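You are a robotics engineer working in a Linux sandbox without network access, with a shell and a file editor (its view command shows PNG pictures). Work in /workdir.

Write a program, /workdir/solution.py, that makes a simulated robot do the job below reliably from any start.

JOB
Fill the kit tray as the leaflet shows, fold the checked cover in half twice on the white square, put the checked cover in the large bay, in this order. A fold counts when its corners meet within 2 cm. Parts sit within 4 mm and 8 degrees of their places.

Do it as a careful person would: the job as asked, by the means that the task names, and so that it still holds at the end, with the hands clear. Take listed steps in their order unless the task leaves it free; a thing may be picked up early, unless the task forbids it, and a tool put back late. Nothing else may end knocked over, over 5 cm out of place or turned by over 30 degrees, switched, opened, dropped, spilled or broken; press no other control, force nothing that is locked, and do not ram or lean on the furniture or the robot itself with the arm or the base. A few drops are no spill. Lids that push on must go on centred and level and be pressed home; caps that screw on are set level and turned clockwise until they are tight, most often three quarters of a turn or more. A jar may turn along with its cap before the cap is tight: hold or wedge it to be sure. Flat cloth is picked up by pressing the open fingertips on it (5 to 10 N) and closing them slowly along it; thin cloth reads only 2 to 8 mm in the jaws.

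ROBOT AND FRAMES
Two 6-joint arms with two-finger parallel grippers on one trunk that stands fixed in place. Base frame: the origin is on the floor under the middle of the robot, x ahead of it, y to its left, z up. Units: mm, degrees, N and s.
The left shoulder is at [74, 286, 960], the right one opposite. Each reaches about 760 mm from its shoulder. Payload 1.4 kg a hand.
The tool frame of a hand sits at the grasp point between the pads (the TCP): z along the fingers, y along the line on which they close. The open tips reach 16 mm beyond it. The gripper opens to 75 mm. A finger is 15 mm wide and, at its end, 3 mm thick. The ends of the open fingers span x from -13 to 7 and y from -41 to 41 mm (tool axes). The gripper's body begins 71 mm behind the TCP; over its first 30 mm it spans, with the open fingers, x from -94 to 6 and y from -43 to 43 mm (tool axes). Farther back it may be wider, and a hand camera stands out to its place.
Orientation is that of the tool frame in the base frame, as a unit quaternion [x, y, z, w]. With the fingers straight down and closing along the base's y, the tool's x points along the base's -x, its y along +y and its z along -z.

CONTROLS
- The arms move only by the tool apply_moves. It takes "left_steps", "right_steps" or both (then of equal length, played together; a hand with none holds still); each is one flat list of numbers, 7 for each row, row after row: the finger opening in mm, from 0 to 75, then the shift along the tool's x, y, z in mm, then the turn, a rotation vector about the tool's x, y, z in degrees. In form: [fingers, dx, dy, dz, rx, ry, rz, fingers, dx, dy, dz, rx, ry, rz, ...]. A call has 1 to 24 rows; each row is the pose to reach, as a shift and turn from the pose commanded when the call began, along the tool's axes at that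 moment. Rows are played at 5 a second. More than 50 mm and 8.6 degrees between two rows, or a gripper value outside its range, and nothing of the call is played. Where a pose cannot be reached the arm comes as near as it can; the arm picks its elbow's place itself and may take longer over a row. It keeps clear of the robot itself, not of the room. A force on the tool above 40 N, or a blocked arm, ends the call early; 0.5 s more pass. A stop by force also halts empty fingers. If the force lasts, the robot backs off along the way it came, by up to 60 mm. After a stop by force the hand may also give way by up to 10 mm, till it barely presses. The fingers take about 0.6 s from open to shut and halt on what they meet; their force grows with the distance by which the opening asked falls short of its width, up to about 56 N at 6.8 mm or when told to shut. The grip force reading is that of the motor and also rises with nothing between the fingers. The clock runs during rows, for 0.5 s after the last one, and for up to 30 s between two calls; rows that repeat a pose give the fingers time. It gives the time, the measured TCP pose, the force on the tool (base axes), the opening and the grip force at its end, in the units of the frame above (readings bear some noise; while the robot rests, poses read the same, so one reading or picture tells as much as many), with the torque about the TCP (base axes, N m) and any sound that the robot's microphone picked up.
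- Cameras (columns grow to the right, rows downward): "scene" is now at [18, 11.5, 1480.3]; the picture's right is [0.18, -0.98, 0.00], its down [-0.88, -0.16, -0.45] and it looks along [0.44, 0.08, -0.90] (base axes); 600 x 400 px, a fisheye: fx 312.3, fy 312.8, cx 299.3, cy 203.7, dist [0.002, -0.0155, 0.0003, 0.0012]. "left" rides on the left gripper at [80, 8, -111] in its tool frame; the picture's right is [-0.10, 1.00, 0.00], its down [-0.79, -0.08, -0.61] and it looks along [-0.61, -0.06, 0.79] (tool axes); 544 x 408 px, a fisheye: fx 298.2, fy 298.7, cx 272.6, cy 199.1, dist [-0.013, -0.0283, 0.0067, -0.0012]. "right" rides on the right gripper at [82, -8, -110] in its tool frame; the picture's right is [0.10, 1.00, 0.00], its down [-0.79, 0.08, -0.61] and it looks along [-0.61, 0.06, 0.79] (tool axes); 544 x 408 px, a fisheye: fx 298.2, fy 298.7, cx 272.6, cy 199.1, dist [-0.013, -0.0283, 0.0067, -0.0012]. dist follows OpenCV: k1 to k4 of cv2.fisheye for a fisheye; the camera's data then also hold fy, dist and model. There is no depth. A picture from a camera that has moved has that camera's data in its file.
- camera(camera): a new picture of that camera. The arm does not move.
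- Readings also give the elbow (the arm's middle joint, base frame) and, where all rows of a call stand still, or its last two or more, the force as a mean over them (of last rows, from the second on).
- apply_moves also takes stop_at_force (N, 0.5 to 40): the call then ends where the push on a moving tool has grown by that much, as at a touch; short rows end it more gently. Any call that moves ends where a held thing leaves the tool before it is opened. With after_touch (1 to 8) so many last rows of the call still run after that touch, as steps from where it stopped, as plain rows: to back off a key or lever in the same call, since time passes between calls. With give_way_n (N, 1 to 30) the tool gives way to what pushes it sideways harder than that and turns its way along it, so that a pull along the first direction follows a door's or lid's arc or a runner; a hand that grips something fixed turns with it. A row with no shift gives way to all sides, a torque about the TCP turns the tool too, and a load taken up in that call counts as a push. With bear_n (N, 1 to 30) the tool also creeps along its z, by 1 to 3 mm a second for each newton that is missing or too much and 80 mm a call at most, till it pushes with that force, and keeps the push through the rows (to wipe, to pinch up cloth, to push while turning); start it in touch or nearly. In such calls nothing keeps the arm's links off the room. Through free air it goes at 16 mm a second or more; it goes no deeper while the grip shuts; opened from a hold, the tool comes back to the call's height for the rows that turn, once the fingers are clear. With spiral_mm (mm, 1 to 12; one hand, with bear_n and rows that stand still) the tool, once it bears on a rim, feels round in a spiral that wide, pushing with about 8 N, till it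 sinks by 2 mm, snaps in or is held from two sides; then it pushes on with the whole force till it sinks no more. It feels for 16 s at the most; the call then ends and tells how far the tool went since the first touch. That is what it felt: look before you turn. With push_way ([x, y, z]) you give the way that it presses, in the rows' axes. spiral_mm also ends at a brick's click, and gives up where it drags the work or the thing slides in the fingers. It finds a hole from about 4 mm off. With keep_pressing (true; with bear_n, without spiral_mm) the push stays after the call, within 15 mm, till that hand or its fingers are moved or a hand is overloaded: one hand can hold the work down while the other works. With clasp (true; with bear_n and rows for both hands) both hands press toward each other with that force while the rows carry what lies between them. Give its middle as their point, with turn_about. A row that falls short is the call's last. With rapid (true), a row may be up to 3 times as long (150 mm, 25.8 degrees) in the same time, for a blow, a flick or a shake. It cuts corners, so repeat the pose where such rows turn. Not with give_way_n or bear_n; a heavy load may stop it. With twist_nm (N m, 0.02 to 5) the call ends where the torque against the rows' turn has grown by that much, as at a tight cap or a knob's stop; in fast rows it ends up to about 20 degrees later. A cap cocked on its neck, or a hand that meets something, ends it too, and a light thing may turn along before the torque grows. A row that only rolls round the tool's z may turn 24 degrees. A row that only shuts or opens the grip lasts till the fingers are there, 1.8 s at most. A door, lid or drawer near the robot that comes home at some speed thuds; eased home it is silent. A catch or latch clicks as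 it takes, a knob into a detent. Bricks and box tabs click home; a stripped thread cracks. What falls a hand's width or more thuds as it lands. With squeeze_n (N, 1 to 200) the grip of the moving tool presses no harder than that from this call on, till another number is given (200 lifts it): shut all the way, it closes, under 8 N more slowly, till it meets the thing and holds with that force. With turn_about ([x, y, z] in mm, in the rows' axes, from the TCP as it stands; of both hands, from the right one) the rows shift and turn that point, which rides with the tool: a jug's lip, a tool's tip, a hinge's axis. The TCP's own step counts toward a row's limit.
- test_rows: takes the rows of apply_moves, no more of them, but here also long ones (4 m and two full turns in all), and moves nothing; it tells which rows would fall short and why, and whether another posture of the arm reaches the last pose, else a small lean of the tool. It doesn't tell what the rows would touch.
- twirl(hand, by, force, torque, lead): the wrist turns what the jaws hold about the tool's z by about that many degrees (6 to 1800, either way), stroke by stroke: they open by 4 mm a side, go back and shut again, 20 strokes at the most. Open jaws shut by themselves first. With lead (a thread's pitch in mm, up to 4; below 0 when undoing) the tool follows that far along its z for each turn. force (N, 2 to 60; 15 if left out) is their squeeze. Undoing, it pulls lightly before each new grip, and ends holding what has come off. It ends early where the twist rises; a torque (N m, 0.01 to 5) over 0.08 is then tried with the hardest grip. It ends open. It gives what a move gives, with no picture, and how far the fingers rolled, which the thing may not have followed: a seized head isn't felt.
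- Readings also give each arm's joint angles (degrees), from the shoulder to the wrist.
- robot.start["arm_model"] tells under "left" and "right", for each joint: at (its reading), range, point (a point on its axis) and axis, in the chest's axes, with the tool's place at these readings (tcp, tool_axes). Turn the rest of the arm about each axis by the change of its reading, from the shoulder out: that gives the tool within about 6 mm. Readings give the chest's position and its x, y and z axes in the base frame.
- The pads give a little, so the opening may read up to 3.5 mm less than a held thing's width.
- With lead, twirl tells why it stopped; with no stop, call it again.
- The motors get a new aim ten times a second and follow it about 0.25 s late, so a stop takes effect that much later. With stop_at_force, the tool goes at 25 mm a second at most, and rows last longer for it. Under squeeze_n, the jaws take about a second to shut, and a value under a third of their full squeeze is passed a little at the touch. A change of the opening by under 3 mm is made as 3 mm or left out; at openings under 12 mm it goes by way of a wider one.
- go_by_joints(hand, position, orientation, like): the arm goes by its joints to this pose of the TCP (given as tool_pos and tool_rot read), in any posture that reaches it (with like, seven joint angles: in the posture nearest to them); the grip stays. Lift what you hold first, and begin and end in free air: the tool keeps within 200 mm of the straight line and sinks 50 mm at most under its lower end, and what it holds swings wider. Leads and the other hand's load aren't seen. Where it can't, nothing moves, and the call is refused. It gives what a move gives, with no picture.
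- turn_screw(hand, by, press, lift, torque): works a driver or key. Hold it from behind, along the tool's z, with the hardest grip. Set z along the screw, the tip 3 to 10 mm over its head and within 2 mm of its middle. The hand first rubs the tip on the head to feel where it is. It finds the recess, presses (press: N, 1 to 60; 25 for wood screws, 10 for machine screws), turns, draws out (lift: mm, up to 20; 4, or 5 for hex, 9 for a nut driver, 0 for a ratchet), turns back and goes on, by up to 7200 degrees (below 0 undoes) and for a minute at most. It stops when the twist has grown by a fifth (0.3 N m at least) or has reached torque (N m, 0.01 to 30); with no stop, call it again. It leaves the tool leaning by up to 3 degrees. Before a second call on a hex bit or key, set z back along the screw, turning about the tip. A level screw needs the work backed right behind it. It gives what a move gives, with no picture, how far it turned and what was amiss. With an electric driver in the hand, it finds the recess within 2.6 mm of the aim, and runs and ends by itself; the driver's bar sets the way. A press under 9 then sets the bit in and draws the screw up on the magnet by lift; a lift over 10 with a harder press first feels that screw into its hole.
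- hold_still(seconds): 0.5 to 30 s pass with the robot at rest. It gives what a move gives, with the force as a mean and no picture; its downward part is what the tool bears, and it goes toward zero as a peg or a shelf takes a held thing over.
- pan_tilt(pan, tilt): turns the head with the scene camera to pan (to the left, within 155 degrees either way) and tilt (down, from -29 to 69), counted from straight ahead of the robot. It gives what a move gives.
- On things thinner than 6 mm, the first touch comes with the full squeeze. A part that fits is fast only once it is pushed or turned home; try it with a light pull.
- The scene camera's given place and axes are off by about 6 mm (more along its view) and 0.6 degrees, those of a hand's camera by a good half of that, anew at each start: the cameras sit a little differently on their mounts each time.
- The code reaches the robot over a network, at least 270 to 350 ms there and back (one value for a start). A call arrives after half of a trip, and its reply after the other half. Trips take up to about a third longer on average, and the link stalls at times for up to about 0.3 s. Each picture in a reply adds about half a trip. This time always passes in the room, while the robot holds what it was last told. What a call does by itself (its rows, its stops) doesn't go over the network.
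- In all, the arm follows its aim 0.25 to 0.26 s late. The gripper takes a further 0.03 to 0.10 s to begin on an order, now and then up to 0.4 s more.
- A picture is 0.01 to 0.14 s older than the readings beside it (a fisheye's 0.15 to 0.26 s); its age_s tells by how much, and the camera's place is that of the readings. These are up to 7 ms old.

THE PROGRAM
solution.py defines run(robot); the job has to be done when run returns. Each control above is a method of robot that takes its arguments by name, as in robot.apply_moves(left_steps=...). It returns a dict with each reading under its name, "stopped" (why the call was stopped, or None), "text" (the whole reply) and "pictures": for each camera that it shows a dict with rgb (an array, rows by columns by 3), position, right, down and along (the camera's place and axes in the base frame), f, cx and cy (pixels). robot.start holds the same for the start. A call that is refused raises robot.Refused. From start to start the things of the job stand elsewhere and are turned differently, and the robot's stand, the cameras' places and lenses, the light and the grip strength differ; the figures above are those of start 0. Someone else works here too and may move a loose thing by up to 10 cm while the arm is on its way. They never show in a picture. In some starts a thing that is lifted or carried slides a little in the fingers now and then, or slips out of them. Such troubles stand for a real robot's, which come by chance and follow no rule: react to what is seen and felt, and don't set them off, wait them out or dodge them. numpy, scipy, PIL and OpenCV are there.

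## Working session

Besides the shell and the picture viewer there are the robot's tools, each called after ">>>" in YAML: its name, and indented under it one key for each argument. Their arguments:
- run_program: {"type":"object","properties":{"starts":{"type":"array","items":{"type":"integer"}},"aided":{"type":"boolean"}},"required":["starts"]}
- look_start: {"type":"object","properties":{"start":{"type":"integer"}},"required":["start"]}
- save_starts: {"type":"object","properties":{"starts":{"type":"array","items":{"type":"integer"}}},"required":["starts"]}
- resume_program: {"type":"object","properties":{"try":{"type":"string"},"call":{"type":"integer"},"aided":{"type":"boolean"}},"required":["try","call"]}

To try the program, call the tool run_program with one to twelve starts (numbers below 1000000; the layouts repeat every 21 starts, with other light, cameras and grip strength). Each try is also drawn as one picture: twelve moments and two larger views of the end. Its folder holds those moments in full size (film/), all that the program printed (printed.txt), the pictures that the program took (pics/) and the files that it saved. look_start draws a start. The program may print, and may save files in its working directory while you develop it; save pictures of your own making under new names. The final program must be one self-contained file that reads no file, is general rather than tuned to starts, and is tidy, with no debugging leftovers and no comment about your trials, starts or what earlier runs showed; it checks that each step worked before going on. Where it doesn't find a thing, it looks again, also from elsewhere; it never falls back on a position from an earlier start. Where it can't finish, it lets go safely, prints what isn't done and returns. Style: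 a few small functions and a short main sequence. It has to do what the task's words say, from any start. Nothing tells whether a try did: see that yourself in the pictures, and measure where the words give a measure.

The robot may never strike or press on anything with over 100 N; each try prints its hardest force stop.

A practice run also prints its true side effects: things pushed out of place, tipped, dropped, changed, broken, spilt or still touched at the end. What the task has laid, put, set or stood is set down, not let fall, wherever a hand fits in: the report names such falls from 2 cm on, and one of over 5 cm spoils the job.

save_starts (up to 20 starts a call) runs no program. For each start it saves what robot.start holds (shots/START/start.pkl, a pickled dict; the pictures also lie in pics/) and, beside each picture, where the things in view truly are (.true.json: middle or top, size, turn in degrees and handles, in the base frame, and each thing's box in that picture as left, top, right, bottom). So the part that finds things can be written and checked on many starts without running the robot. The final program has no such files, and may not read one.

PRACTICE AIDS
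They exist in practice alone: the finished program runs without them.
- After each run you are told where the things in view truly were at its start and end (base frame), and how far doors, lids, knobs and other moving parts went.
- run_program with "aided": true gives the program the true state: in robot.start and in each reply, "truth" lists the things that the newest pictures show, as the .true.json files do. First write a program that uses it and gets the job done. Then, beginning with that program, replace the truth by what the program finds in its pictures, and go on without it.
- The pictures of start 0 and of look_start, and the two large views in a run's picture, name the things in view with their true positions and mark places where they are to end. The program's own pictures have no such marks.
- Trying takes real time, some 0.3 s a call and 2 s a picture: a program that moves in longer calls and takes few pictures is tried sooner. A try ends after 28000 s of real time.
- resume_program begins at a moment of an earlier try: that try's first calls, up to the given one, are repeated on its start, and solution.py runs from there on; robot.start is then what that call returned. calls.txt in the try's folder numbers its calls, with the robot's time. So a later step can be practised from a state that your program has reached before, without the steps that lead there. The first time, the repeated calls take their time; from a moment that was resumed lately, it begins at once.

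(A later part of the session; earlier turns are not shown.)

```bash
cd /workdir && cat src/e_arm.py src/z_main.py
```

```text
# ---------------------------------------------------------------- the arms

SLACK = np.array([0.145, 0.055, 0.015, 0.03, 0.06, 0.05])
STIFFNESS = np.array([1.25, 1.25, 1.25, 0.18, 0.18, 0.18])  # N m per degree
# Joint offsets, shoulder shift, shoulder lean, sag and the camera's turn on its mount: as is usual, and how unsure.
USUAL_ERRORS = np.array([0] * 9 + [-0.1, -0.9] + [0.6] * 4 + [0] * 3, float)
ERROR_SPREAD = np.array([1, 1, 1, 3.5, 3.5, 3.5] + [15, 12, 5] + [0.35, 0.5] + [0.2] * 4 + [0.3] * 3)


def sag(q, errors):
    """How far each link truly stands from its motor's angle."""
    elbow, wrist, p, r = links(q)
    out = unit(wrist * [1, 1, 0])
    hand = p + r @ [-44, 0, -90]
    pitched = about(2, q[..., 0]) @ about(1, q[..., 1:4].sum(-1) - 180)
    arm = hand - wrist + 74 * pitched[..., 2]
    load = np.zeros(q.shape)
    load[..., 1] = dot(0.25 * elbow + 0.4 * wrist + 0.35 * hand, out) / 400
    load[..., 2] = dot(0.55 * wrist + 0.45 * hand - elbow, out) / 300
    load[..., 3] = dot(hand - wrist, out) / 100
    load[..., 4] = (arm[..., 0] * pitched[..., 1, 0] - arm[..., 1] * pitched[..., 0, 0]) / 100
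    return errors[:6] + load * [0, *errors[11:15], 0]


def strain(q, force):
    """How far beyond q the soft joints have to be aimed for the fingertips to push with this force."""
    _, _, p, r = links(q + np.degrees(0.001) * np.eye(7, 6))
    tips = p + 15 * r[..., 2]
    return (tips[:6] - tips[6]) @ force / STIFFNESS


class Arm:
    """One arm. q holds its joint angles as read; poses are true ones, by the calibration in errors and mount."""

    def __init__(self, robot, side, bench):
        self.robot, self.side, self.bench, self.base = robot, side, bench, SHOULDER[side]
        bench.arms.append(self)
        self.load = np.zeros((0, 4))
        self.errors = USUAL_ERRORS.copy()
        self.lag = np.zeros((2, 6))
        self.opening, self.q, self.unsure = 75.0, None, True
        self.read(robot.start)
        self.sent = p, r = links(self.q)[2:]
        view = View(robot.start['pictures'][side])
        self.mount = (view.p - self.base - p) @ r, r.T @ view.r

    def read(self, reply):
        self.reply = reply
        motors = solve(np.array(reply[self.side + '_tool_pos']) - self.base,
                       Rotation.from_quat(reply[self.side + '_tool_rot']).as_matrix())
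        self.q = motors if self.q is None else np.clip(self.q, motors - SLACK, motors + SLACK)
        self.width = reply[self.side + '_width']
        self.force = np.array(reply[self.side + '_wrist_force'])

    def pose(self, q=None):
        q = self.q if q is None else q
        p, r = links(q + sag(q, self.errors))[2:]
        lean = about(0, self.errors[9]) @ about(1, self.errors[10])
        return p @ lean.T + self.base + self.errors[6:9], lean @ r

    def tip(self):
        p, r = self.pose()
        return p + 15.5 * r[:, 2]

    def angles(self, p, r):
        lean = about(0, self.errors[9]) @ about(1, self.errors[10])
        true = solve((p - self.base - self.errors[6:9]) @ lean, lean.T @ r)
        return true - sag(true - sag(true, self.errors), self.errors)

    def camera_pose(self, q=None):
        p, r = self.pose(q)
        return p + r @ self.mount[0], r @ turn(self.errors[15:]) @ self.mount[1]

    def look(self):
        view = View(self.robot.camera(camera=self.side)['pictures'][self.side])
        (view.p, view.r), (p, r) = self.camera_pose(), self.pose()
        for side in (1, -1):
            view.clear &= ~grow(covered(view, p + finger(self.width + 1.5, side, (15.5, -13, -37)) @ r.T), 2)
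        return view

    def line(self, p, r, step=40.0, count=None):
        p0, r0 = self.pose()
        spin = turn_of(r0.T @ r)
        n = count or int(max(1, np.ceil(norm(p - p0) / step), np.ceil(norm(spin) / 6)))
        return [(p0 + (p - p0) * k / n, r0 @ turn(spin * k / n)) for k in range(1, n + 1)]

    def friction(self, q, way):
        """How far ahead of q each joint has to be aimed to move that way."""
        reach = norm(links(q)[2][:2])
        half = np.array([0.4, 0.42 + 0.00225 * reach, 0.87, 0.82, 0.82, 0.79])
        learnt = np.where(way > 0, self.lag[0], np.where(way < 0, self.lag[1], self.lag.mean(0)))
        return way * (half + SLACK) - [0, 0.15, 0.25, 0, 0, 0] + learnt

    def aims(self, path):
        """The joint angles to command so that the joints, which stick, follow the path."""
        held, ways = self.q, []
        for q in path:
            ways.append(np.sign(q - held) * (abs(q - held) > 0.12))
            held = np.where(ways[-1] != 0, q, held)
        for order in (1, -1):
            last = np.zeros(6)
            for way in ways[::order]:
                last = way[:] = np.where(way != 0, way, last)
        self.way = ways[-1]
        return [q + self.friction(q, way) for q, way in zip(path, ways)]

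    def follow(self, path, opening=None, rest=1, learn=True, **options):
        aims = self.aims(path)
        play({self: aims + aims[-1:] * rest}, {self: opening}, **options)
        if learn:
            miss = np.clip(path[-1] - self.q, -0.8, 0.8)
            self.lag[0] += 0.4 * miss * (self.way > 0)
            self.lag[1] += 0.4 * miss * (self.way < 0)

    def move(self, p, r, step=40.0, **options):
        self.follow([self.angles(*pose) for pose in self.line(p, r, step)], **options)

    def nudge(self, path, opening=None, rest=2):
        """Follow a short path so that the joints which stay, or go on the same way, keep their strain."""
        aim, step = solve(*self.sent), path[-1] - self.q
        way = np.sign(step) * (abs(step) > 0.06)
        fresh = self.friction(self.q, way) - 0.1 * way
        pull = np.where(way * (aim - self.q - fresh) > -0.3, aim - self.q, fresh)
        ramp = np.linspace(aim, self.q + pull, int(abs(self.q + pull - aim).max() / 0.4) + 2)[1:]
        play({self: [*ramp, *(q + pull for q in path + path[-1:] * rest)]}, {self: opening})

    def shift(self, by, step=2.0):
        p, r = self.pose()
        qs = self.angles(p + np.linspace(0, 1, int(norm(by) / step) + 2)[:, None] * by, r)
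        self.nudge(list(qs[1:] - qs[0] + self.q))

    def steer(self, point, goal, within=0.5, tries=3):
        """Bring a point of the tool over or under goal by the wrist alone, which makes the finest steps."""
        for _ in range(tries):
            p, r = self.pose(self.q + np.eye(3, 6, 3) * [1, 1, 1, 1, 1, 0])
            misses = (p + r @ point - goal) * [1, 1, 0.2]
            if norm(misses[2, :2]) < within:
                break
            turns = np.linalg.lstsq((misses[:2] - misses[2]).T, -misses[2], rcond=None)[0]
            self.nudge([self.q + np.pad(np.clip(turns, -3, 3), (3, 1))])

    def balls(self, q, opening=75.0, true=True):
        """Balls that cover hand and forearm: where they truly are, or where the robot's controller takes them to be."""
        elbow, wrist, p, r = links(q)
        p, r = self.pose(q) if true else (p + self.base, r)
        hand = hand_balls(opening)
        forearm = [(*(self.base + wrist + (elbow - wrist) * k), 45) for k in (0, 0.25, 0.5, 0.75)]
        return np.concatenate([np.column_stack([hand[:, :3] @ r.T + p, hand[:, 3]]), forearm])

    def room(self, q, opening=None, but=None):
        """How far the arm, with its load, stays from the things on the table at the joint angles q."""
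        p, r = self.pose(q)
        load = np.column_stack([self.load[:, :3] @ r.T + p, self.load[:, 3]])
        balls = self.balls(q, self.opening if opening is None else opening)
        return self.bench.clearance(np.concatenate([balls, load]), but)

    def apart(self, q):
        """How far the arm stays from the other one at the joint angles q."""
        return min(gap_between(self.balls(q), arm.balls(arm.q)) for arm in self.bench.arms if arm is not self)

    def reaches(self, q, margin=3.0):
        """Whether the joints can take these angles, clear of the robot's own body."""
        if not in_range(q, margin):
            return False
        x, y, z, radii = self.balls(q, true=False).T
        ledge = np.max([x - 172, z - 862, abs(y) - 465], 0)
        shoulder = np.maximum(np.hypot(x - 60, abs(y) - 300) - 60, z - 1080)
        return bool((np.minimum(ledge, shoulder) > radii).all())

    def raised(self, q):
        """The same hand, higher up and not far out."""
        p, r = self.pose(q)
        out = (p - self.base) * [1, 1, 0]
        p = self.base + unit(out) * np.clip(norm(out), 300, 400) + UP * (max(p[2], TABLE + 190) - self.base[2])
        return np.clip(self.angles(p, r), LOWEST + 5, HIGHEST - 5)

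    def travel(self, q, rest=1, **options):
        """Go to the joint angles q by the shortest of some ways that keeps clear of the things on the table."""
        if self.unsure:
            self.reset_aim()
        up, over = self.raised(self.q), self.raised(q)

        def room(x):
            return min(self.room(x), self.apart(x))
        wanted = min(30, room(self.q) - 2, room(q) - 2)
        ways = []
        for stops in ([q], [over, q], [up, q], [up, over, q]):
            path = [self.q]
            for stop in stops:
                path += list(np.linspace(path[-1], stop, int(abs(stop - path[-1]).max() / 4) + 2)[1:])
            ways.append((min(room(x) - 20 * (not self.reaches(x, -3)) for x in path[1:]), path[1:]))
            if ways[-1][0] >= wanted:
                break
        self.follow(max(ways, key=lambda way: way[0])[1], rest=rest, **options)

    def park(self):
        side = np.sign(self.base[1])
        q = self.angles(np.array([240, 610 * side, 990]), facing(50 * side, 12))
        if abs(q - self.q).max() > 4:
            self.travel(q)

    def settle(self, p, r, within=0.8, tries=4, **options):
        """Move to the pose, and again while the joints stick too far from it."""
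        for _ in range(tries):
            self.move(p, r, rest=2, **options)
            if norm(self.pose()[0] - p) < within or self.reply['stopped']:
                break

    def reset_aim(self):
        """Command the pose that the arm is in, so that it is known again what the next rows count from."""
        self.sent = p, r = links(self.q)[2:]
        self.unsure = False
        try:
            self.read(self.robot.go_by_joints(hand=self.side, position=(p + self.base).tolist(),
                                              orientation=Rotation.from_matrix(r).as_quat().tolist(),
                                              like=list(self.reply[self.side + '_joint angles'])))
        except self.robot.Refused:
            pass


def play(aims, openings, **options):
    """Send the arms' aims, of equal count, as rows; steps that are too long for a row are divided."""
    arms = list(aims)
    rows = {arm: [] for arm in arms}
    last = {arm: arm.sent for arm in arms}
    for k in range(len(aims[arms[0]])):
        goal = {arm: links(aims[arm][k])[2:] for arm in arms}
        spin = {arm: turn_of(last[arm][1].T @ goal[arm][1]) for arm in arms}
        n = int(max(max(norm(goal[arm][0] - last[arm][0]) / 49, norm(spin[arm]) / 8.4) for arm in arms)) + 1
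        for arm in arms:
            opening = openings.get(arm)
            if opening is not None:
                arm.opening = float(opening[min(k, len(opening) - 1)] if np.ndim(opening) else opening)
            p, r = last[arm]
            rows[arm] += [(p + (goal[arm][0] - p) * i / n, r @ turn(spin[arm] * i / n), arm.opening)
                          for i in range(1, n + 1)]
        last = goal
    for first in range(0, len(rows[arms[0]]), 24):
        steps = {}
        for arm in arms:
            p0, r0 = arm.sent
            chunk = rows[arm][first:first + 24]
            steps[arm.side + '_steps'] = [float(x) for p, r, opening in chunk
                                          for x in (opening, *(p - p0) @ r0, *turn_of(r0.T @ r))]
            arm.sent = chunk[-1][:2]
        reply = arms[0].robot.apply_moves(**steps, **options)
        for arm in arms:
            arm.read(reply)
            if reply['stopped']:
                arm.sent, arm.unsure = links(arm.q)[2:], True
            elif arm.side + ' hand out of reach' in reply['text']:
                arm.reset_aim()
        if reply['stopped']:
            break
    return reply


# ---------------------------------------------------------------- the job

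def find_fixtures(bench):
    for pan, tilt in ((0, 60), (0, 54), (-10, 64), (10, 57)):
        bench.robot.pan_tilt(pan=pan, tilt=tilt)
        bench.robot.hold_still(seconds=1)
        view = bench.look()
        try:
            tray, square, bench.leaflet = scan_table(view)
        except Trouble:
            continue
        bench.head_error, bench.tray, bench.square = level_head(view, tray, square)
        return
    raise Trouble('the tray or the white square is not in sight')


def set_up(bench):
    for side in SHOULDER:
        Arm(bench.robot, side, bench).reset_aim()
    for arm in bench.arms:
        arm.park()
    find_fixtures(bench)
    for arm in bench.arms[::-1]:
        for _ in range(3):
            known = calibrate(arm, bench.tray)
            before, bench.tray = bench.tray, place_tray(bench.look())
            if known and norm(bench.tray - before) < 3:
                break
        else:
            raise Trouble(f'the {arm.side} arm could not be calibrated')


def keep_trying(step, tries, failure):
    """Repeat a step, which looks at how things stand and acts on it, until it finds nothing left to do."""
    troubles = []
    for count in range(tries):
        try:
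            if step(count):
                return
        except Trouble as trouble:
            troubles.append(str(trouble))
            if troubles.count(troubles[-1]) > 3:
                raise
            print(f'Looking again: {trouble}.')
    raise Trouble(failure)


def fill_tray(bench):
    def step(_):
        bench.survey()
        part = next((part for part in bench.parts if not part.seated), None)
        if part:
            NOTE('part', bench, part=part)
            if part.foot is None:
                search(bench, part)
            transfer(bench, part)
        return part is None
    keep_trying(step, 26, 'not all parts are in their seats')


def fold_cover(bench):
    def step(count):
        cover = Cover(bench.look(), bench.square)
        NOTE('cover', bench, cover=cover)
        if cover.folds() == 1:
            fold_second(bench, cover)
        elif cover.folds() == 0:
            grips = side_grips(cover)
            cost, plan = plan_first_fold(bench, grips)
            NOTE('cost', None, cost=cost)
            if not plan or cost > 3 and count == 0:
                drag_nearer(bench, cover)
            else:
                fold_first(cover, grips, plan)
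        return cover.folds() == 2
    play({arm: [solve(*arm.sent)] for arm in bench.arms}, {}, squeeze_n=200)
    keep_trying(step, 8, 'the cover does not lie folded twice')


def stow_cover(bench):
    def step(count):
        view = bench.look()
        bench.tray = place_tray(view)
        if cloth_share(view, placed(patch(BAY + 15 * UP, 55, 5), bench.tray)) > 0.4:
            return True
        cover = Cover(view, bench.square)
        if cover.folds() == 2:
            stow(bench, *take_stack(bench, cover, (0, 8, 4, 12)[count % 4]))
        return False
    keep_trying(step, 6, 'the cover does not lie in the bay')


def run(robot):
    bench = Bench(robot)
    steps = [('find the things', set_up), ('fill the tray', fill_tray), ('fold the cover', fold_cover),
             ('lay the cover in the bay', stow_cover)]
    try:
        while steps:
            steps[0][1](bench)
            steps.pop(0)
            NOTE('stage', bench, left=len(steps))
    except (Trouble, robot.Refused) as trouble:
        print(f'Stopped: {trouble}. Not done: ' + ', '.join(name for name, _ in steps) + '.')
    for arm in bench.arms:
        arm.park()
```

```bash
cd /workdir && cat src/g_kit.py; cat dev/final.py dev/full.sh; cat dev/cloth.sh; ls exp
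```

```text
# ---------------------------------------------------------------- planning the way of a part

TILTS, YAWS = np.r_[0:48:4, 48:64:2], np.arange(-180, 180, 10)
HOVER = 60.0


def pad(part, r, up):
    """Where the part's grip point lies in the tool: a hand that leans far out takes it higher up, with the very tips."""
    tilt = np.degrees(np.arccos(np.minimum(-(up @ r)[..., 2:], 1)))
    higher = np.maximum(0, np.interp(tilt, (54, 60), (24, 35)) - part.grip)
    ahead = 10 if lying(up) else np.interp(tilt, (49, 60, 62), (7, 14, 18))
    return np.array([-1.5, 0, 0]) + ahead * UP - higher * (up @ r)


def grasp_pose(part, foot, r, up):
    return foot + part.grip * up - dot(r, pad(part, r, up)[..., None, :]), r


def grasp_costs(arm, part, foot, yaws, gap, tilts=TILTS, up=UP):
    """How awkward it is to hold the part on foot, by tilt and yaw; endless where the arm cannot."""
    p, r = grasp_pose(part, foot + max(0, TABLE - foot[2]) * UP, facing(yaws, tilts[:, None]), up)
    low, high = arm.angles(p, r), arm.angles(p + HOVER * UP, r)
    costs = (low[..., 4] / 40) ** 2 + (low[..., 5] / 90) ** 2 + (42 / low[..., 2]) ** 4 + ((tilts[:, None] - 12) / 25) ** 2
    costs[tilts > 60] += 20
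    costs[~(in_range(low, 4) & in_range(high, 2))] = np.inf
    for k in zip(*np.nonzero(costs < np.inf)):
        room = arm.room(low[k], 2 * part.radius + gap, part)
        costs[k] += 12 / (room + 2) if room > -0.5 and arm.reaches(low[k]) else np.inf
    return costs


def stopovers(bench, part):
    """Free spots on the table from which the tray is within easy reach, the handiest first."""
    feet = patch(at(part.foot), 360, 20)
    bare = sample(table_red(bench.view).astype(np.float32), bench.view.project(feet[:, None] + ring(40, 0, range(0, 360, 30))))
    others = [other.foot for other in bench.parts if other.foot is not None and other is not part]
    feet = feet[(bare.min(1) > 0.5) & (cdist(feet, others).min(1) > 90) & (norm(feet - part.foot) > 70)]
    out = np.min([norm((feet - arm.base)[:, :2]) for arm in bench.arms], 0)
    return feet[np.argsort(abs(out - 420) + 0.15 * norm(feet - part.foot))]


def plan_transfer(bench, part):
    """The arm, its hand's turn at the part and at the goal, and the stopover (foot, up) if the goal is not the seat."""
    spin = 0.0 if part.lettering is None else wrap(bench.tray[2] - 90 - part.lettering)
    picks = {arm: grasp_costs(arm, part, part.foot, YAWS, 20) for arm in bench.arms}
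    astray = abs(wrap(YAWS - YAWS[:, None])) * (part.lettering is not None)

    def best(foot, penalty, gap):
        plans = [(np.inf,)]
        for arm, pick in picks.items():
            usable = pick.min(1) < np.inf
            if usable.any():
                place = grasp_costs(arm, part, foot, YAWS + spin, gap, TILTS[usable])
                costs = pick[usable, :, None] + place[:, None] + penalty
                tilt, here, there = np.unravel_index(costs.argmin(), costs.shape)
                tilt = TILTS[usable][tilt]
                plans.append((costs.min(), arm, facing(YAWS[here], tilt), facing(YAWS[there] + spin, tilt)))
        return min(plans, key=lambda plan: plan[0])
    cost, *direct = best(bench.seat(part) + 4 * UP, 1000 * astray, 8)
    NOTE('plan', None, part=part, cost=cost, plan=direct)
    if cost > 12:
        for foot in stopovers(bench, part)[:40]:
            price, *plan = best(foot, astray / 12, 14)
            if price < np.inf:
                return *plan, (foot, UP)
    if cost > 1000:
        raise Trouble(f'the {part.name} is out of reach')
    return *direct, None


def plan_raising(bench, part):
    """The like for a part on its side. A hand that can lean back at it stands it up; any other lays it in the open."""
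    ends, tilts = [(part.foot, part.up)], np.array([-32, -16, 0, 16, 32, 44])
    if part.reversible:
        ends.append((part.foot + part.height * part.up, -part.up))
    picks = [(cost + 30 * (tilt > -32), arm, tilt, foot, up) for arm, (foot, up) in product(bench.arms, ends)
             for tilt, (cost,) in zip(tilts, grasp_costs(arm, part, foot, [heading(up)], 16, tilts, up))]
    cost, arm, tilt, part.foot, part.up = min(picks, key=lambda pick: pick[0])
    NOTE('plan', None, part=part, cost=cost, plan=(arm, facing(heading(part.up), tilt), facing(heading(part.up), tilt)))
    for foot in stopovers(bench, part)[:200 * (cost < np.inf)]:
        yaw, lean, up = heading(foot - arm.base), tilt + 90, UP
        if tilt > -32:
            lean, up = tilt, about(2, yaw)[:, 0]
            foot = foot + part.radius * UP - part.height / 2 * up
        if all(grasp_costs(arm, part, foot, [yaw], 16, np.array([angle]), up) < 12 for angle in {lean, lean if up[2] else -32}):
            return arm, facing(heading(part.up), tilt), facing(yaw, lean), (foot, up)
    raise Trouble(f'the fallen {part.name} is out of reach')


# ---------------------------------------------------------------- moving a part

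class Hold:
    """A part in a hand. foot and up are in the tool's axes."""

    def __init__(self, arm, part):
        self.arm, self.part = arm, part
        p, r = arm.pose()
        foot, up = (part.foot - p) @ r, unit(part.up @ r * [1, 0, 1])
        self.foot, self.up, _ = self.fit(arm.look(), foot * [1, 0, 1], up, [0.5, 0.7, 0.3, 0.3, 0.3, 0], (4, 3, 2, 2))
        part.foot, part.fallen = None, True

    def fit(self, view, foot, up, spread, spans):
        p, r = self.arm.pose()
        foot, up, count = self.part.fit(view, p + r @ foot, r @ up, np.diag(spread) @ np.kron(np.eye(2), r.T), spans)
        return (foot - p) @ r, up @ r, count

    def measure(self):
        """Look whether the part has slid in the hand. Gives the view; raises Trouble if the part is gone."""
        arm, part = self.arm, self.part
        if arm.width < 2 * part.radius - 9:
            arm.load = arm.load[:0]
            raise Trouble(f'the {part.name} is not in the hand')
        view, (p, r) = arm.look(), arm.pose()
        slips = np.array(list(product(range(-12, 13, 3), range(-30, 10, 3), range(-40, 41, 8))))
        ups = about(1, slips[:, 2]) @ self.up
        feet = self.foot + part.grip * (self.up - ups) + slips[:, :1] * np.cross([0, 1, 0], self.up) + slips[:, 1:2] * self.up
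        k = (part.match(view, p + feet @ r.T, ups @ r.T) - norm(slips / [40, 80, 120])).argmax()
        guesses = [(self.foot - slide * self.up, self.up) for slide in (0, 5, 10, 15, 20, -6)] + [(feet[k], ups[k])]
        kept = self.fit(view, self.foot, self.up, [0.02] * 6, (2,))[2]
        slid = max((self.fit(view, *guess, [2, 0.5, 4, 0.3, 1.5, 0], (7, 5, 3, 2, 2)) for guess in guesses),
                   key=lambda fit: fit[2] - 100 * norm(fit[1] - self.up))
        NOTE('held', arm, hold=self, view=view, slid=slid, score=0, kept=kept)
        if slid[2] > 1.15 * kept + 12:
            self.foot, self.up, _ = slid
        arm.load = np.pad(part.shape(self.foot, self.up), ((0, 0), (0, 1)))
        return view

    def pose(self, foot, r, up=UP):
        """The tool's pose, turned about like r, that stands the part on foot."""
        axis = np.cross(r @ self.up, up)
        r = turn(unit(axis) * np.degrees(np.arctan2(norm(axis), up @ r @ self.up))) @ r
        return foot - r @ self.foot, r

    def where(self):
        p, r = self.arm.pose()
        return p + r @ self.foot, r @ self.up

    def lift(self):
        """Raise the part to the height at which it is carried."""
        (p, r), height = self.arm.pose(), self.where()[0][2] - TABLE
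        rises = [rise for rise in (2, 5, 10, 18, 30, 45, HOVER) if height + rise < HOVER + 12]
        if rises:
            trace(self.arm, [(p + rise * UP, r) for rise in rises], rest=3)

    def release(self):
        """Open the fingers a little and draw them up."""
        arm, part, (p, r) = self.arm, self.part, self.arm.pose()
        part.foot, part.up, part.lettering = *self.where(), None
        part.fallen = lying(part.up)
        arm.load = arm.load[:0]
        wide = 2 * part.radius + 8
        arm.follow([arm.q] * 4, wide, learn=False)
        arm.follow([leaning(arm, p + height * UP, r) for height in (2, 6, 12, 20, 30, 45, HOVER)], rest=3, learn=False)


def spot_closely(arm, part):
    """Just where the part's foot is, as seen between the open fingers."""
    view, offsets = arm.look(), np.array(list(product(range(-16, 17, 4), repeat=3)))
    NOTE('look', arm, part=part, view=view)
    scores = part.match(view, part.foot + offsets, part.up) - norm(offsets) / 150
    foot, _, count = part.fit_resting(view, [part.foot, part.foot + offsets[scores.argmax()]], part.up, (0, -9, 9))
    NOTE('close', None, score=scores.max(), count=count, off=foot - part.foot)
    if scores.max() < 0.2 or count < 25:
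        raise Trouble(f'the {part.name} is not where it was')
    return foot


def approach(arm, part, r):
    """Bring the open hand over the part. False if what it sees there calls for a new plan."""
    foot, up, known, opening = part.foot, part.up, part.lettering is not None, min(75.0, 2 * part.radius + 20)
    arm.travel(arm.angles(*grasp_pose(part, foot + HOVER * UP - r[:, 2] * [80, 80, 0], r, up)), opening=opening, rest=3)
    view = arm.look()
    NOTE('look', arm, part=part, view=view)
    if not arm.bench.spot(view, part, patch(foot, 120, 4)):
        part.fallen = True
        raise Trouble(f'the {part.name} is not where it was')
    if part.labelled and not known and not lying(part.up):
        part.lettering = read_label(view, part.foot + part.height * UP)
        return False
    if part.up @ up < 0 and part.reversible:
        part.foot, part.up = part.foot + part.height * part.up, -part.up
    return norm(part.foot - foot) < 25 and part.up @ up > 0.99 and in_range(arm.angles(*grasp_pose(part, part.foot, r, up)), 2)


def take(arm, part, r):
    """Come down round the part by sight, grip it and lift it."""
    point, grip = pad(part, r, part.up), part.grip * part.up
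    arm.move(*grasp_pose(part, part.foot + 55 * UP, r, part.up), 12, rest=0, learn=False)
    arm.move(*grasp_pose(part, part.foot + 30 * UP, r, part.up), 8, rest=3)
    arm.steer(point, part.foot + grip + 30 * UP, 1.5)

    def miss():
        p, axes = arm.pose()
        return part.foot + grip - p - axes @ point
    for count, weight in enumerate((1, 1, 0.5, 0.3)):
        arm.shift(miss() if count and norm(miss()) > 6 else miss() * UP, 4)
        arm.steer(point, part.foot + grip, 1.0)
        part.foot = part.foot + weight * (spot_closely(arm, part) - part.foot)
        if norm(miss()) < 2.5:
            break
    NOTE('miss', None, miss=miss())
    if norm(miss()) > 5:
        raise Trouble(f'the hand does not get round the {part.name}')
    play({arm: [solve(*arm.sent)] * 6}, {arm: 0.0}, squeeze_n=25)
    hold = Hold(arm, part)
    hold.lift()
    hold.measure()
    return hold


def see_seat(arm, part, view, shape):
    """The part's seat and the tray's up, as the hand's camera sees them past the shape."""
    bench, usable = arm.bench, unhidden(view)
    for hidden in [shape] + [other.shape(other.foot, other.up) for other in bench.parts if other.foot is not None]:
        if view.own(hidden)[:, 2].min() > 20:
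            usable &= ~covered(view, hidden)
    expected = view.own(at(bench.tray)), view.r.T @ about(2, bench.tray[2])
    p, r, share, count = fit_tray(view, *expected, (8, 6, 4, 3, 2, 2), usable, 5.0, 0.7)
    if share < 0.7:
        p, r, share, count = max((p, r, share, count), search_tray(view, *expected, usable), key=lambda fit: fit[3])
    NOTE('tray', arm, share=share, count=count, off=view.p + view.r @ (p + r @ part.seat) - bench.seat(part), up=view.r @ r[:, 2])
    if share < 0.5 or count < 40:
        raise TrayMoved('the tray is not where it was')
    return view.p + view.r @ (p + r @ part.seat), view.r @ r[:, 2]


def insert(hold, r):
    """Bring the part over its seat by sight and lower it there. True if it went home."""
    arm, part = hold.arm, hold.part
    depth = part.entry - FLOOR

    def sight():
        view = hold.measure()
        seat, up = see_seat(arm, part, view, part.shape(*hold.where()))
        NOTE('off', arm, off=hold.where()[0] - seat, lean=hold.where()[1] - up)
        return seat, up, hold.where()[0] - seat
    arm.travel(leaning(arm, *hold.pose(arm.bench.seat(part) + 70 * UP, r)), rest=3)
    seat, up, off = sight()
    arm.move(*hold.pose(seat + (depth + 10) * up, r, up), 7, rest=3)
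    for aside in np.outer((0, 0, 1.5, -1.5), np.cross(r[:, 1], UP)):
        for _ in range(4):
            arm.steer(hold.foot, seat + aside + (depth + 6) * up, 0.4)
            rise = (seat + (depth + 3) * up - hold.where()[0])[2]
            if abs(rise) > 1.5:
                arm.shift(rise * up)
                arm.steer(hold.foot, seat + aside + (depth + 3) * up, 0.4)
            seat, up, off = sight()
            if norm((off - aside)[:2]) < 0.7:
                break
        arm.shift((1 - off[2]) * up)
        seat, up, off = sight()
        if off[2] < depth / 2:
            return True
    return False


def set_down(hold, r, foot, up):
    arm = hold.arm
    hold.lift()
    arm.travel(leaning(arm, *hold.pose(foot + HOVER * UP, r, up)), rest=3)
    hold.measure()
    arm.move(*hold.pose(foot + 10 * UP, r, up), 8, rest=3)
    arm.shift((foot - 2 * UP - hold.where()[0]) * UP)


def check_seat(arm, part):
    """Look whether the part, just let go, stands in its seat."""
    view = arm.look()
    seat, up = see_seat(arm, part, view, part.shape(part.foot, part.up))
    score = part.match(view, patch(seat, 3, 1.5)).max()
    foot, _, count = part.fit(view, seat, up, np.diag([1, 1, 6, 0.5, 0.5, 0])[:5])
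    if part.labelled:
        part.lettering = read_label(view, foot + part.height * up)
    askew = part.labelled and abs(wrap(arm.bench.tray[2] - 90 - part.lettering)) > 5
    NOTE('check', arm, view=view, part=part, score=score, off=foot - seat, count=count, seat=seat)
    part.seated = score > 0.2 and norm(foot - seat) < 5 and not askew


def transfer(bench, part):
    """Take the part to its seat, or a step toward it."""
    for _ in range(4):
        arm, here, there, stopover = (plan_raising if lying(part.up) else plan_transfer)(bench, part)
        for other in bench.arms:
            if other is not arm:
                other.park()
        if approach(arm, part, here):
            break
    else:
        return
    origin = part.foot
    hold = take(arm, part, here)
    try:
        home = stopover is None and insert(hold, there)
    except TrayMoved:
        home = False
    if not home:
        set_down(hold, *((there, *stopover) if stopover else (here, origin, UP)))
    hold.release()
    NOTE('released', arm, part=part, home=home)
    if home:
        check_seat(arm, part)


def search(bench, part):
    """Look for a part that the head does not see, with the hands' cameras."""
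    for arm, yaw in product(bench.arms[::-1], (0, 35, -35)):
        q = arm.angles(arm.base + about(2, yaw) @ [330, 0, 20], facing(yaw, 15))
        arm.travel(q, rest=3)
        found = bench.spot(arm.look(), part, bench.ground())
        arm.park()
        if found:
            return
    raise Trouble(f'the {part.name} is not in sight')
"""Build the unaided solution.py from src: drop the NOTE lines and inline the values of P."""
import glob, re
text = ''.join(open(f).read() for f in sorted(glob.glob('/workdir/src/[a-z]_*.py')))
text = ''.join(l for l in text.splitlines(True) if not re.match(r'\s*(if )?NOTE\(', l))
src = open('/workdir/exp/clothlib.py').read()
scope = {}
exec(src[src.index('class P:'):src.index('def truth(')], scope)
P = scope['P']
text = re.sub(r'\bP\.(\w+)', lambda m: repr(getattr(P, m.group(1))), text)
assert 'NOTE' not in text
open('/workdir/solution.py', 'w').write(text)
compile(text, 'solution.py', 'exec')
print(len(text.splitlines()), 'lines')
#!/bin/bash
cd /workdir; cat src/z_main.py exp/common.py exp/clothlib.py exp/kitlib.py exp/full.py > /tmp/m.py; dev/build.sh /tmp/m.py; echo ${1:-0} > /tmp/variant
#!/bin/bash
for d in runs/$1_start*; do echo "== ${d#runs/}"; sed -n '/^cover [0N]/,$p' $d/notes.txt | sed 's/\], \[/|/g; s/[][]//g; s/, /,/g; s/ level.* yaw [^ ]*//; s/pressed1 [^ ]* /P /; s/shut1 /S /; s/raised1 [^ ]* /R /; s/corner err [^ ]* //; s/ in bay.*//; s/gap [0-9]* //g; s/ open 0...//' | grep -v '^calls\|^ *folded@\|^$'; done
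cloth1.py
cloth2.py
cloth3.py
cloth4.py
cloth5.py
clothlib.py
collect.py
common.py
full.py
g1.py
g2.py
g3.py
g4.py
g5.py
g6.py
g7.py
g8.py
g9.py
h1.py
h1lib.py
h2.py
k1.py
k2.py
k3.py
k4.py
k5.py
k6.py
k7.py
k8.py
k9.py
kitlib.py
m1.py
m2.py
m3.py
p1.py
p2.py
p3.py
pinch.py
probe.py
```

```bash
cd /workdir && nproc && dev/cloth.sh 163 | uniq | cut -c1-230 | grep -v '^ *$' | head -120
```

```text
2
== 163_start0
cover 0 306,312 0.92 19,1 cost 0.4 r-6.0 l4.5 l0.0 l-6.5 l-1.0 r4.5 up1 16.9,45.0 4,4 S 2.1,2.1 off 2,-1 R off 1,-1 
cover 1 150,306 0.91 -76,21 3,5|-2,5  strip@117shut2 1.9 bare 0.08 -0.01 span 8 over k-tip 122,144,-14|52,-20,4|64,4,-13 
cover None 176,238 0.65 -58,45 
cover None 176,239 0.65 -58,45 
cover None 176,238 0.65 -58,45 
STOPPED the cover does not lie folded twice
== 163_start11
cover 0 308,312 0.92 -10,48 cost 2.4 r-6.5 l8.5 l1.0 l-4.0 l0.5 r-6.0 up1 17.6,44.8 4,0 S 2.4,2.4 off 2,0 R off -1,-2 
cover 1 151,311 0.89 -45,15 -3,6|-1,4  strip@122shut2 2.0 bare 0.00 0.09 span 8 over k-tip 51,-18,9|55,-18,-5|68,-14,-11 
cover 2 157,160 0.85 -37,31 -2,3|-16,-4|-12,-2 max 17 top 39 
pinch off -0.9 w 2.4 -1,3|-12,-2|-9,-1 max 13 low3 -3,3|-13,-3|-10,-2 max 14 bare 0.03 -0.03 w 2.4 along 72,36 peek3 -2,2|-8,0|-8,-1 max 9 bare 0.00 -0.03 k2-tip 38,-29,16 held3 0,4|-8,2|-8,1 max 10 shut3 4.0 hang3 3,1|-8,0|-6,-2 
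laid3 1,0|-9,1|-7,0 max 10 
=> -7,1|-10,22|-8,19 max 32 top 51
== 163_start12
cover 0 307,312 0.92 -11,20 cost 2.4 r-5.0 l4.5 l2.0 l-8.0 l-2.0 r4.5 up1 16.8,45.1 3,2 S 2.0,2.0 off 3,-2 R off 2,-4 
cover 1 151,307 0.90 -21,26 4,4|-4,3  strip@119shut2 1.7 bare 0.33 -0.07 Looking again: the end of the cover is not in the hand.
cover 1 151,305 0.89 -25,28 4,3|-4,3  strip@149shut2 2.7 bare 0.00 0.02 span 8 over k-tip 57,-16,7|60,-18,-3|63,-10,-13 
cover 2 157,161 0.87 -23,28 -5,0|1,-4|0,-8 max 10 top 30 
pinch off -0.5 w 3.6 -4,0|5,-2|3,-6 max 10 low3 -5,-1|2,-3|0,-7 max 8 bare 0.00 -0.08 w 3.4 along 78,32 peek3 -4,0|0,-3|-2,-7 max 8 bare 0.00 -0.12 k2-tip 43,-14,8 held3 -3,1|0,0|-3,-5 max 8 shut3 4.1 hang3 1,0|-4,1|-5,-4 max 7 la
=> 0,0|-1,1|-4,-3 max 6 top 35
== 163_start13
cover 0 306,314 0.91 14,55 cost 0.9 r-6.5 l6.0 l-2.5 l-7.5 l-1.5 r-6.0 up1 16.3,44.8 3,0 S 2.5,2.6 off 0,7 R off 4,3 
cover 1 146,325 0.89 -29,12 -1,28|28,25  strip@258shut2 1.8 bare 0.00 0.00 Looking again: the end of the cover is not in the hand.
cover 1 147,322 0.89 -33,14 -8,27|27,26  strip@286shut2 2.9 bare 0.00 -0.00 span 8 over k-tip 62,4,23|62,-16,-8|41,-24,-15 
cover 2 153,155 0.89 -27,21 23,22|22,-2|23,10 max 32 top 42 
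pinch off 1.4 w 6.8 20,25|25,2|22,14 max 32 low3 20,26|19,-1|19,13 max 33 bare 0.00 -0.01 w 4.4 along 76,19 peek3 22,25|17,-1|18,12 max 33 ## 340 step>take_stack>trace>follow>play stopped in row 13 (right hand): the force on the t
bare 0.00 -0.04 k2-tip 11,-23,13 held3 22,20|19,-2|18,9 max 35 shut3 3.7 hang3 29,12|11,9|16,12 max 33 laid3 25,4|16,-1|19,5 max 32 
=> 31,16|18,-2|18,8 max 35 top 42
== 163_start18
cover 0 308,317 0.91 23,9 cost inf 
cover 0 306,317 0.91 7,13 cost 1.7 r-9.0 l5.0 l1.0 l-9.0 l0.5 r3.0 up1 16.8,45.0 3,4 S 2.4,2.1 off 5,2 R off 3,2 
cover 1 153,311 0.91 -11,21 1,6|-4,5  strip@156shut2 2.1 bare 0.00 0.00 span 8 over k-tip 43,-10,13|51,-16,-3|63,-5,-11 
cover 2 156,160 0.87 -15,28 -4,4|-16,-9|-9,-10 max 18 top 32 
pinch off 3.7 w 7.5 -5,3|-10,-9|-4,-9 max 14 low3 -4,3|-9,-8|-3,-9 max 12 bare 0.00 -0.02 w 7.5 along 74,29 peek3 -4,3|-6,-6|-4,-8 max 11 bare 0.00 -0.04 k2-tip 35,-16,10 held3 -2,3|-4,-2|-2,-6 max 11 shut3 4.2 hang3 2,0|-7,-2|-5,
=> 2,3|-8,2|-6,-4 max 12 top 42
== 163_start20
cover 0 305,312 0.91 38,3 cost 1.0 r-7.0 l6.0 l1.5 l-12.0 l-1.0 r4.0 up1 19.0,44.8 5,1 S 2.7,2.3 off 0,-3 R off -2,-3 
cover 1 148,311 0.88 -21,-8 4,6|-1,5  strip@121shut2 1.9 bare 0.58 -0.40 Looking again: the end of the cover is not in the hand.
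cover 1 151,306 0.87 -23,-4 6,5|-1,5  strip@148shut2 3.8 bare 0.00 0.04 span 8 over k-tip 51,-17,8|45,-17,8|70,-4,-14 
cover 2 152,155 0.86 -20,19 -3,0|-8,-9|-14,-14 max 20 top 28 
pinch off 1.4 w 2.7 -3,0|6,-8|-3,-12 max 12 low3 -3,1|7,-7|-3,-12 max 13 bare 0.03 0.05 w 2.7 along 73,35 peek3 -2,0|7,-9|-5,-12 max 13 bare 0.00 0.07 k2-tip 34,-23,16 held3 0,3|18,-1|-2,-10 max 22 shut3 3.8 hang3 2,1|7,8|-8,-7 ma
=> 2,2|13,-3|-7,-8 max 21 top 34
== 163_start3
cover 0 304,311 0.91 16,46 cost inf 
cover 0 303,312 0.91 -16,16 cost 1.6 r-7.5 l4.0 l2.0 l-9.0 l0.5 r6.0 up1 16.2,44.7 4,1 S 2.1,2.4 off 0,-2 R off -1,-3 
cover 1 151,306 0.89 -21,-15 -2,6|-4,5  strip@165shut2 2.1 bare 0.00 0.07 span 8 over k-tip 49,-17,12|55,-17,-2|62,-19,-13 
cover 2 153,154 0.88 -10,22 -4,4|-6,1|-5,1 max 7 top 35 
pinch off 4.3 w 2.9 -5,4|-6,1|-4,2 max 7 low3 -5,4|-6,1|-4,1 max 7 bare 0.00 0.04 w 2.9 along 67,33 peek3 -3,4|-3,4|-3,3 max 6 bare 0.00 0.04 k2-tip 40,-26,16 held3 -1,4|-4,4|-3,3 max 6 shut3 3.9 hang3 3,2|-3,3|-1,2 max 8 laid3 0,
=> 0,3|-9,8|-5,6 max 13 top 43
== 163_start4
cover 0 301,309 0.91 24,15 cost inf 
cover 0 302,309 0.91 -64,-31 cost 3.0 r-5.0 l4.0 l0.0 l6.0 l-0.5 r5.5 up1 16.8,44.8 5,4 S 2.5,2.2 off 9,-1 R off 5,-2 
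cover 1 147,300 0.87 -98,24 6,3|-5,2  strip@130shut2 2.0 bare 0.50 -0.20 Looking again: the end of the cover is not in the hand.
cover 1 147,299 0.87 -103,30 5,4|-5,2  strip@159shut2 1.7 bare 0.31 -0.07 Looking again: the end of the cover is not in the hand.
cover 1 147,298 0.87 -107,31 4,3|-6,1  strip@187shut2 2.2 bare 0.00 0.06 span 8 over k-tip 53,-9,6|53,-21,10|62,-18,-15 
cover 2 150,157 0.86 -94,11 -8,-6|1,11|-2,-6 max 20 top 27 
pinch off 1.6 w 2.5 -7,-6|7,8|-2,-5 max 20 low3 -7,-6|6,9|-4,-6 max 20 bare 0.10 0.01 w 2.5 along 70,35 peek3 -7,-6|7,10|-8,-6 max 22 bare 0.00 -0.00 k2-tip 42,-17,9 held3 -6,-5|9,13|-7,-5 max 27 shut3 3.9 hang3 -5,-5|2,19|-9,-4 m
=> -5,-6|12,16|-8,-2 max 28 top 28
== 163_start6
cover 0 306,313 0.91 -20,6 cost 0.9 r-7.0 l5.5 l0.0 l8.5 l1.0 r6.0 up1 16.7,45.0 5,2 S 2.2,2.5 off 3,-1 R off 3,-1 
cover 1 148,307 0.88 -82,18 2,5|-3,5  strip@119shut2 1.9 bare 0.00 0.03 span 8 over k-tip 130,141,-13|48,-17,-8|62,-7,-12 
cover None 171,235 0.64 -75,45 
cover None 171,235 0.65 -75,45 
cover None 171,235 0.64 -75,45 
cover None 171,236 0.64 -75,46 
STOPPED the cover does not lie folded twice
== 163_start7
cover 0 306,311 0.92 32,13 cost 1.9 r-6.5 l3.5 l-0.5 l6.5 l-0.5 r3.5 up1 16.5,45.5 3,1 S 2.0,2.0 off -1,-1 R off -2,-2 
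cover 1 150,308 0.90 -19,24 0,6|-3,6  strip@241shut2 2.2 bare 0.00 0.03 span 8 over k-tip 52,-19,8|59,-17,1|62,-20,-14 
cover 2 155,156 0.89 -11,23 -4,4|-5,0|-1,1 max 6 top 35 
pinch off 6.5 w 7.7 -5,3|-1,1|2,2 max 7 low3 -5,3|-1,1|2,2 max 7 bare 0.00 0.03 w 7.7 along 67,33 peek3 -4,3|1,3|3,3 max 7 bare 0.00 -0.01 k2-tip 51,-26,12 held3 -3,3|2,7|4,6 max 8 shut3 4.2 hang3 1,0|2,6|5,5 max 7 laid3 0,1|3,6|6
=> -1,3|-2,8|1,6 max 9 top 48
== 163_start8
cover 0 306,311 0.92 28,-3 cost 2.3 r-5.5 l6.0 l-1.0 l-8.0 l-3.0 l1.5 r4.0 up1 17.0,44.5 2,1 S 2.2,1.9 off -3,-3 R off -4,-4 
cover 1 148,306 0.88 -19,20 4,3|-5,2  strip@186shut2 2.9 bare 0.00 -0.01 span 8 over k-tip 54,-18,7|59,-23,3|67,-8,-15 
cover 2 154,156 0.87 -14,21 -5,-2|-7,-10|-4,-16 max 16 top 34 
pinch off 5.9 w 2.9 -5,-1|-4,-7|0,-13 max 13 low3 -4,-2|-3,-7|1,-14 max 14 bare 0.00 0.01 w 2.9 along 67,25 peek3 -5,-1|-3,-6|-1,-13 max 13 bare 0.00 0.01 k2-tip 51,-14,6 held3 -5,-1|-6,4|-4,-8 max 12 shut3 3.8 hang3 -2,-3|-7,4|-1
=> -3,-1|-6,4|-8,-8 max 13 top 48
== 163_start9
cover 0 305,314 0.91 -9,26 cost 0.6 r-7.5 l6.5 l-2.0 l-8.5 l-2.0 r0.5 up1 17.3,45.0 4,2 S 2.0,2.0 off 1,1 R off 0,-2 
cover 1 148,306 0.90 -68,20 3,3|-5,3  strip@115shut2 2.2 bare 0.00 0.01 span 8 over k-tip 56,-18,10|57,-21,9|68,-6,-11 
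cover 2 153,156 0.87 -55,20 -7,-2|-1,-8|-5,-15 max 16 top 27 
pinch off 9.9 w 4.0 -7,-4|3,-10|0,-14 max 14 low3 -5,-2|1,-10|-1,-14 max 14 bare 0.00 -0.01 w 3.4 along 64,25 peek3 -6,-2|-3,-11|-4,-14 max 15 bare 0.00 -0.02 k2-tip 48,-12,7 held3 -4,-1|-3,-7|-4,-10 max 13 shut3 4.0 hang3 -1,-3|-
=> -3,1|-4,-3|-7,-8 max 11 top 34
```

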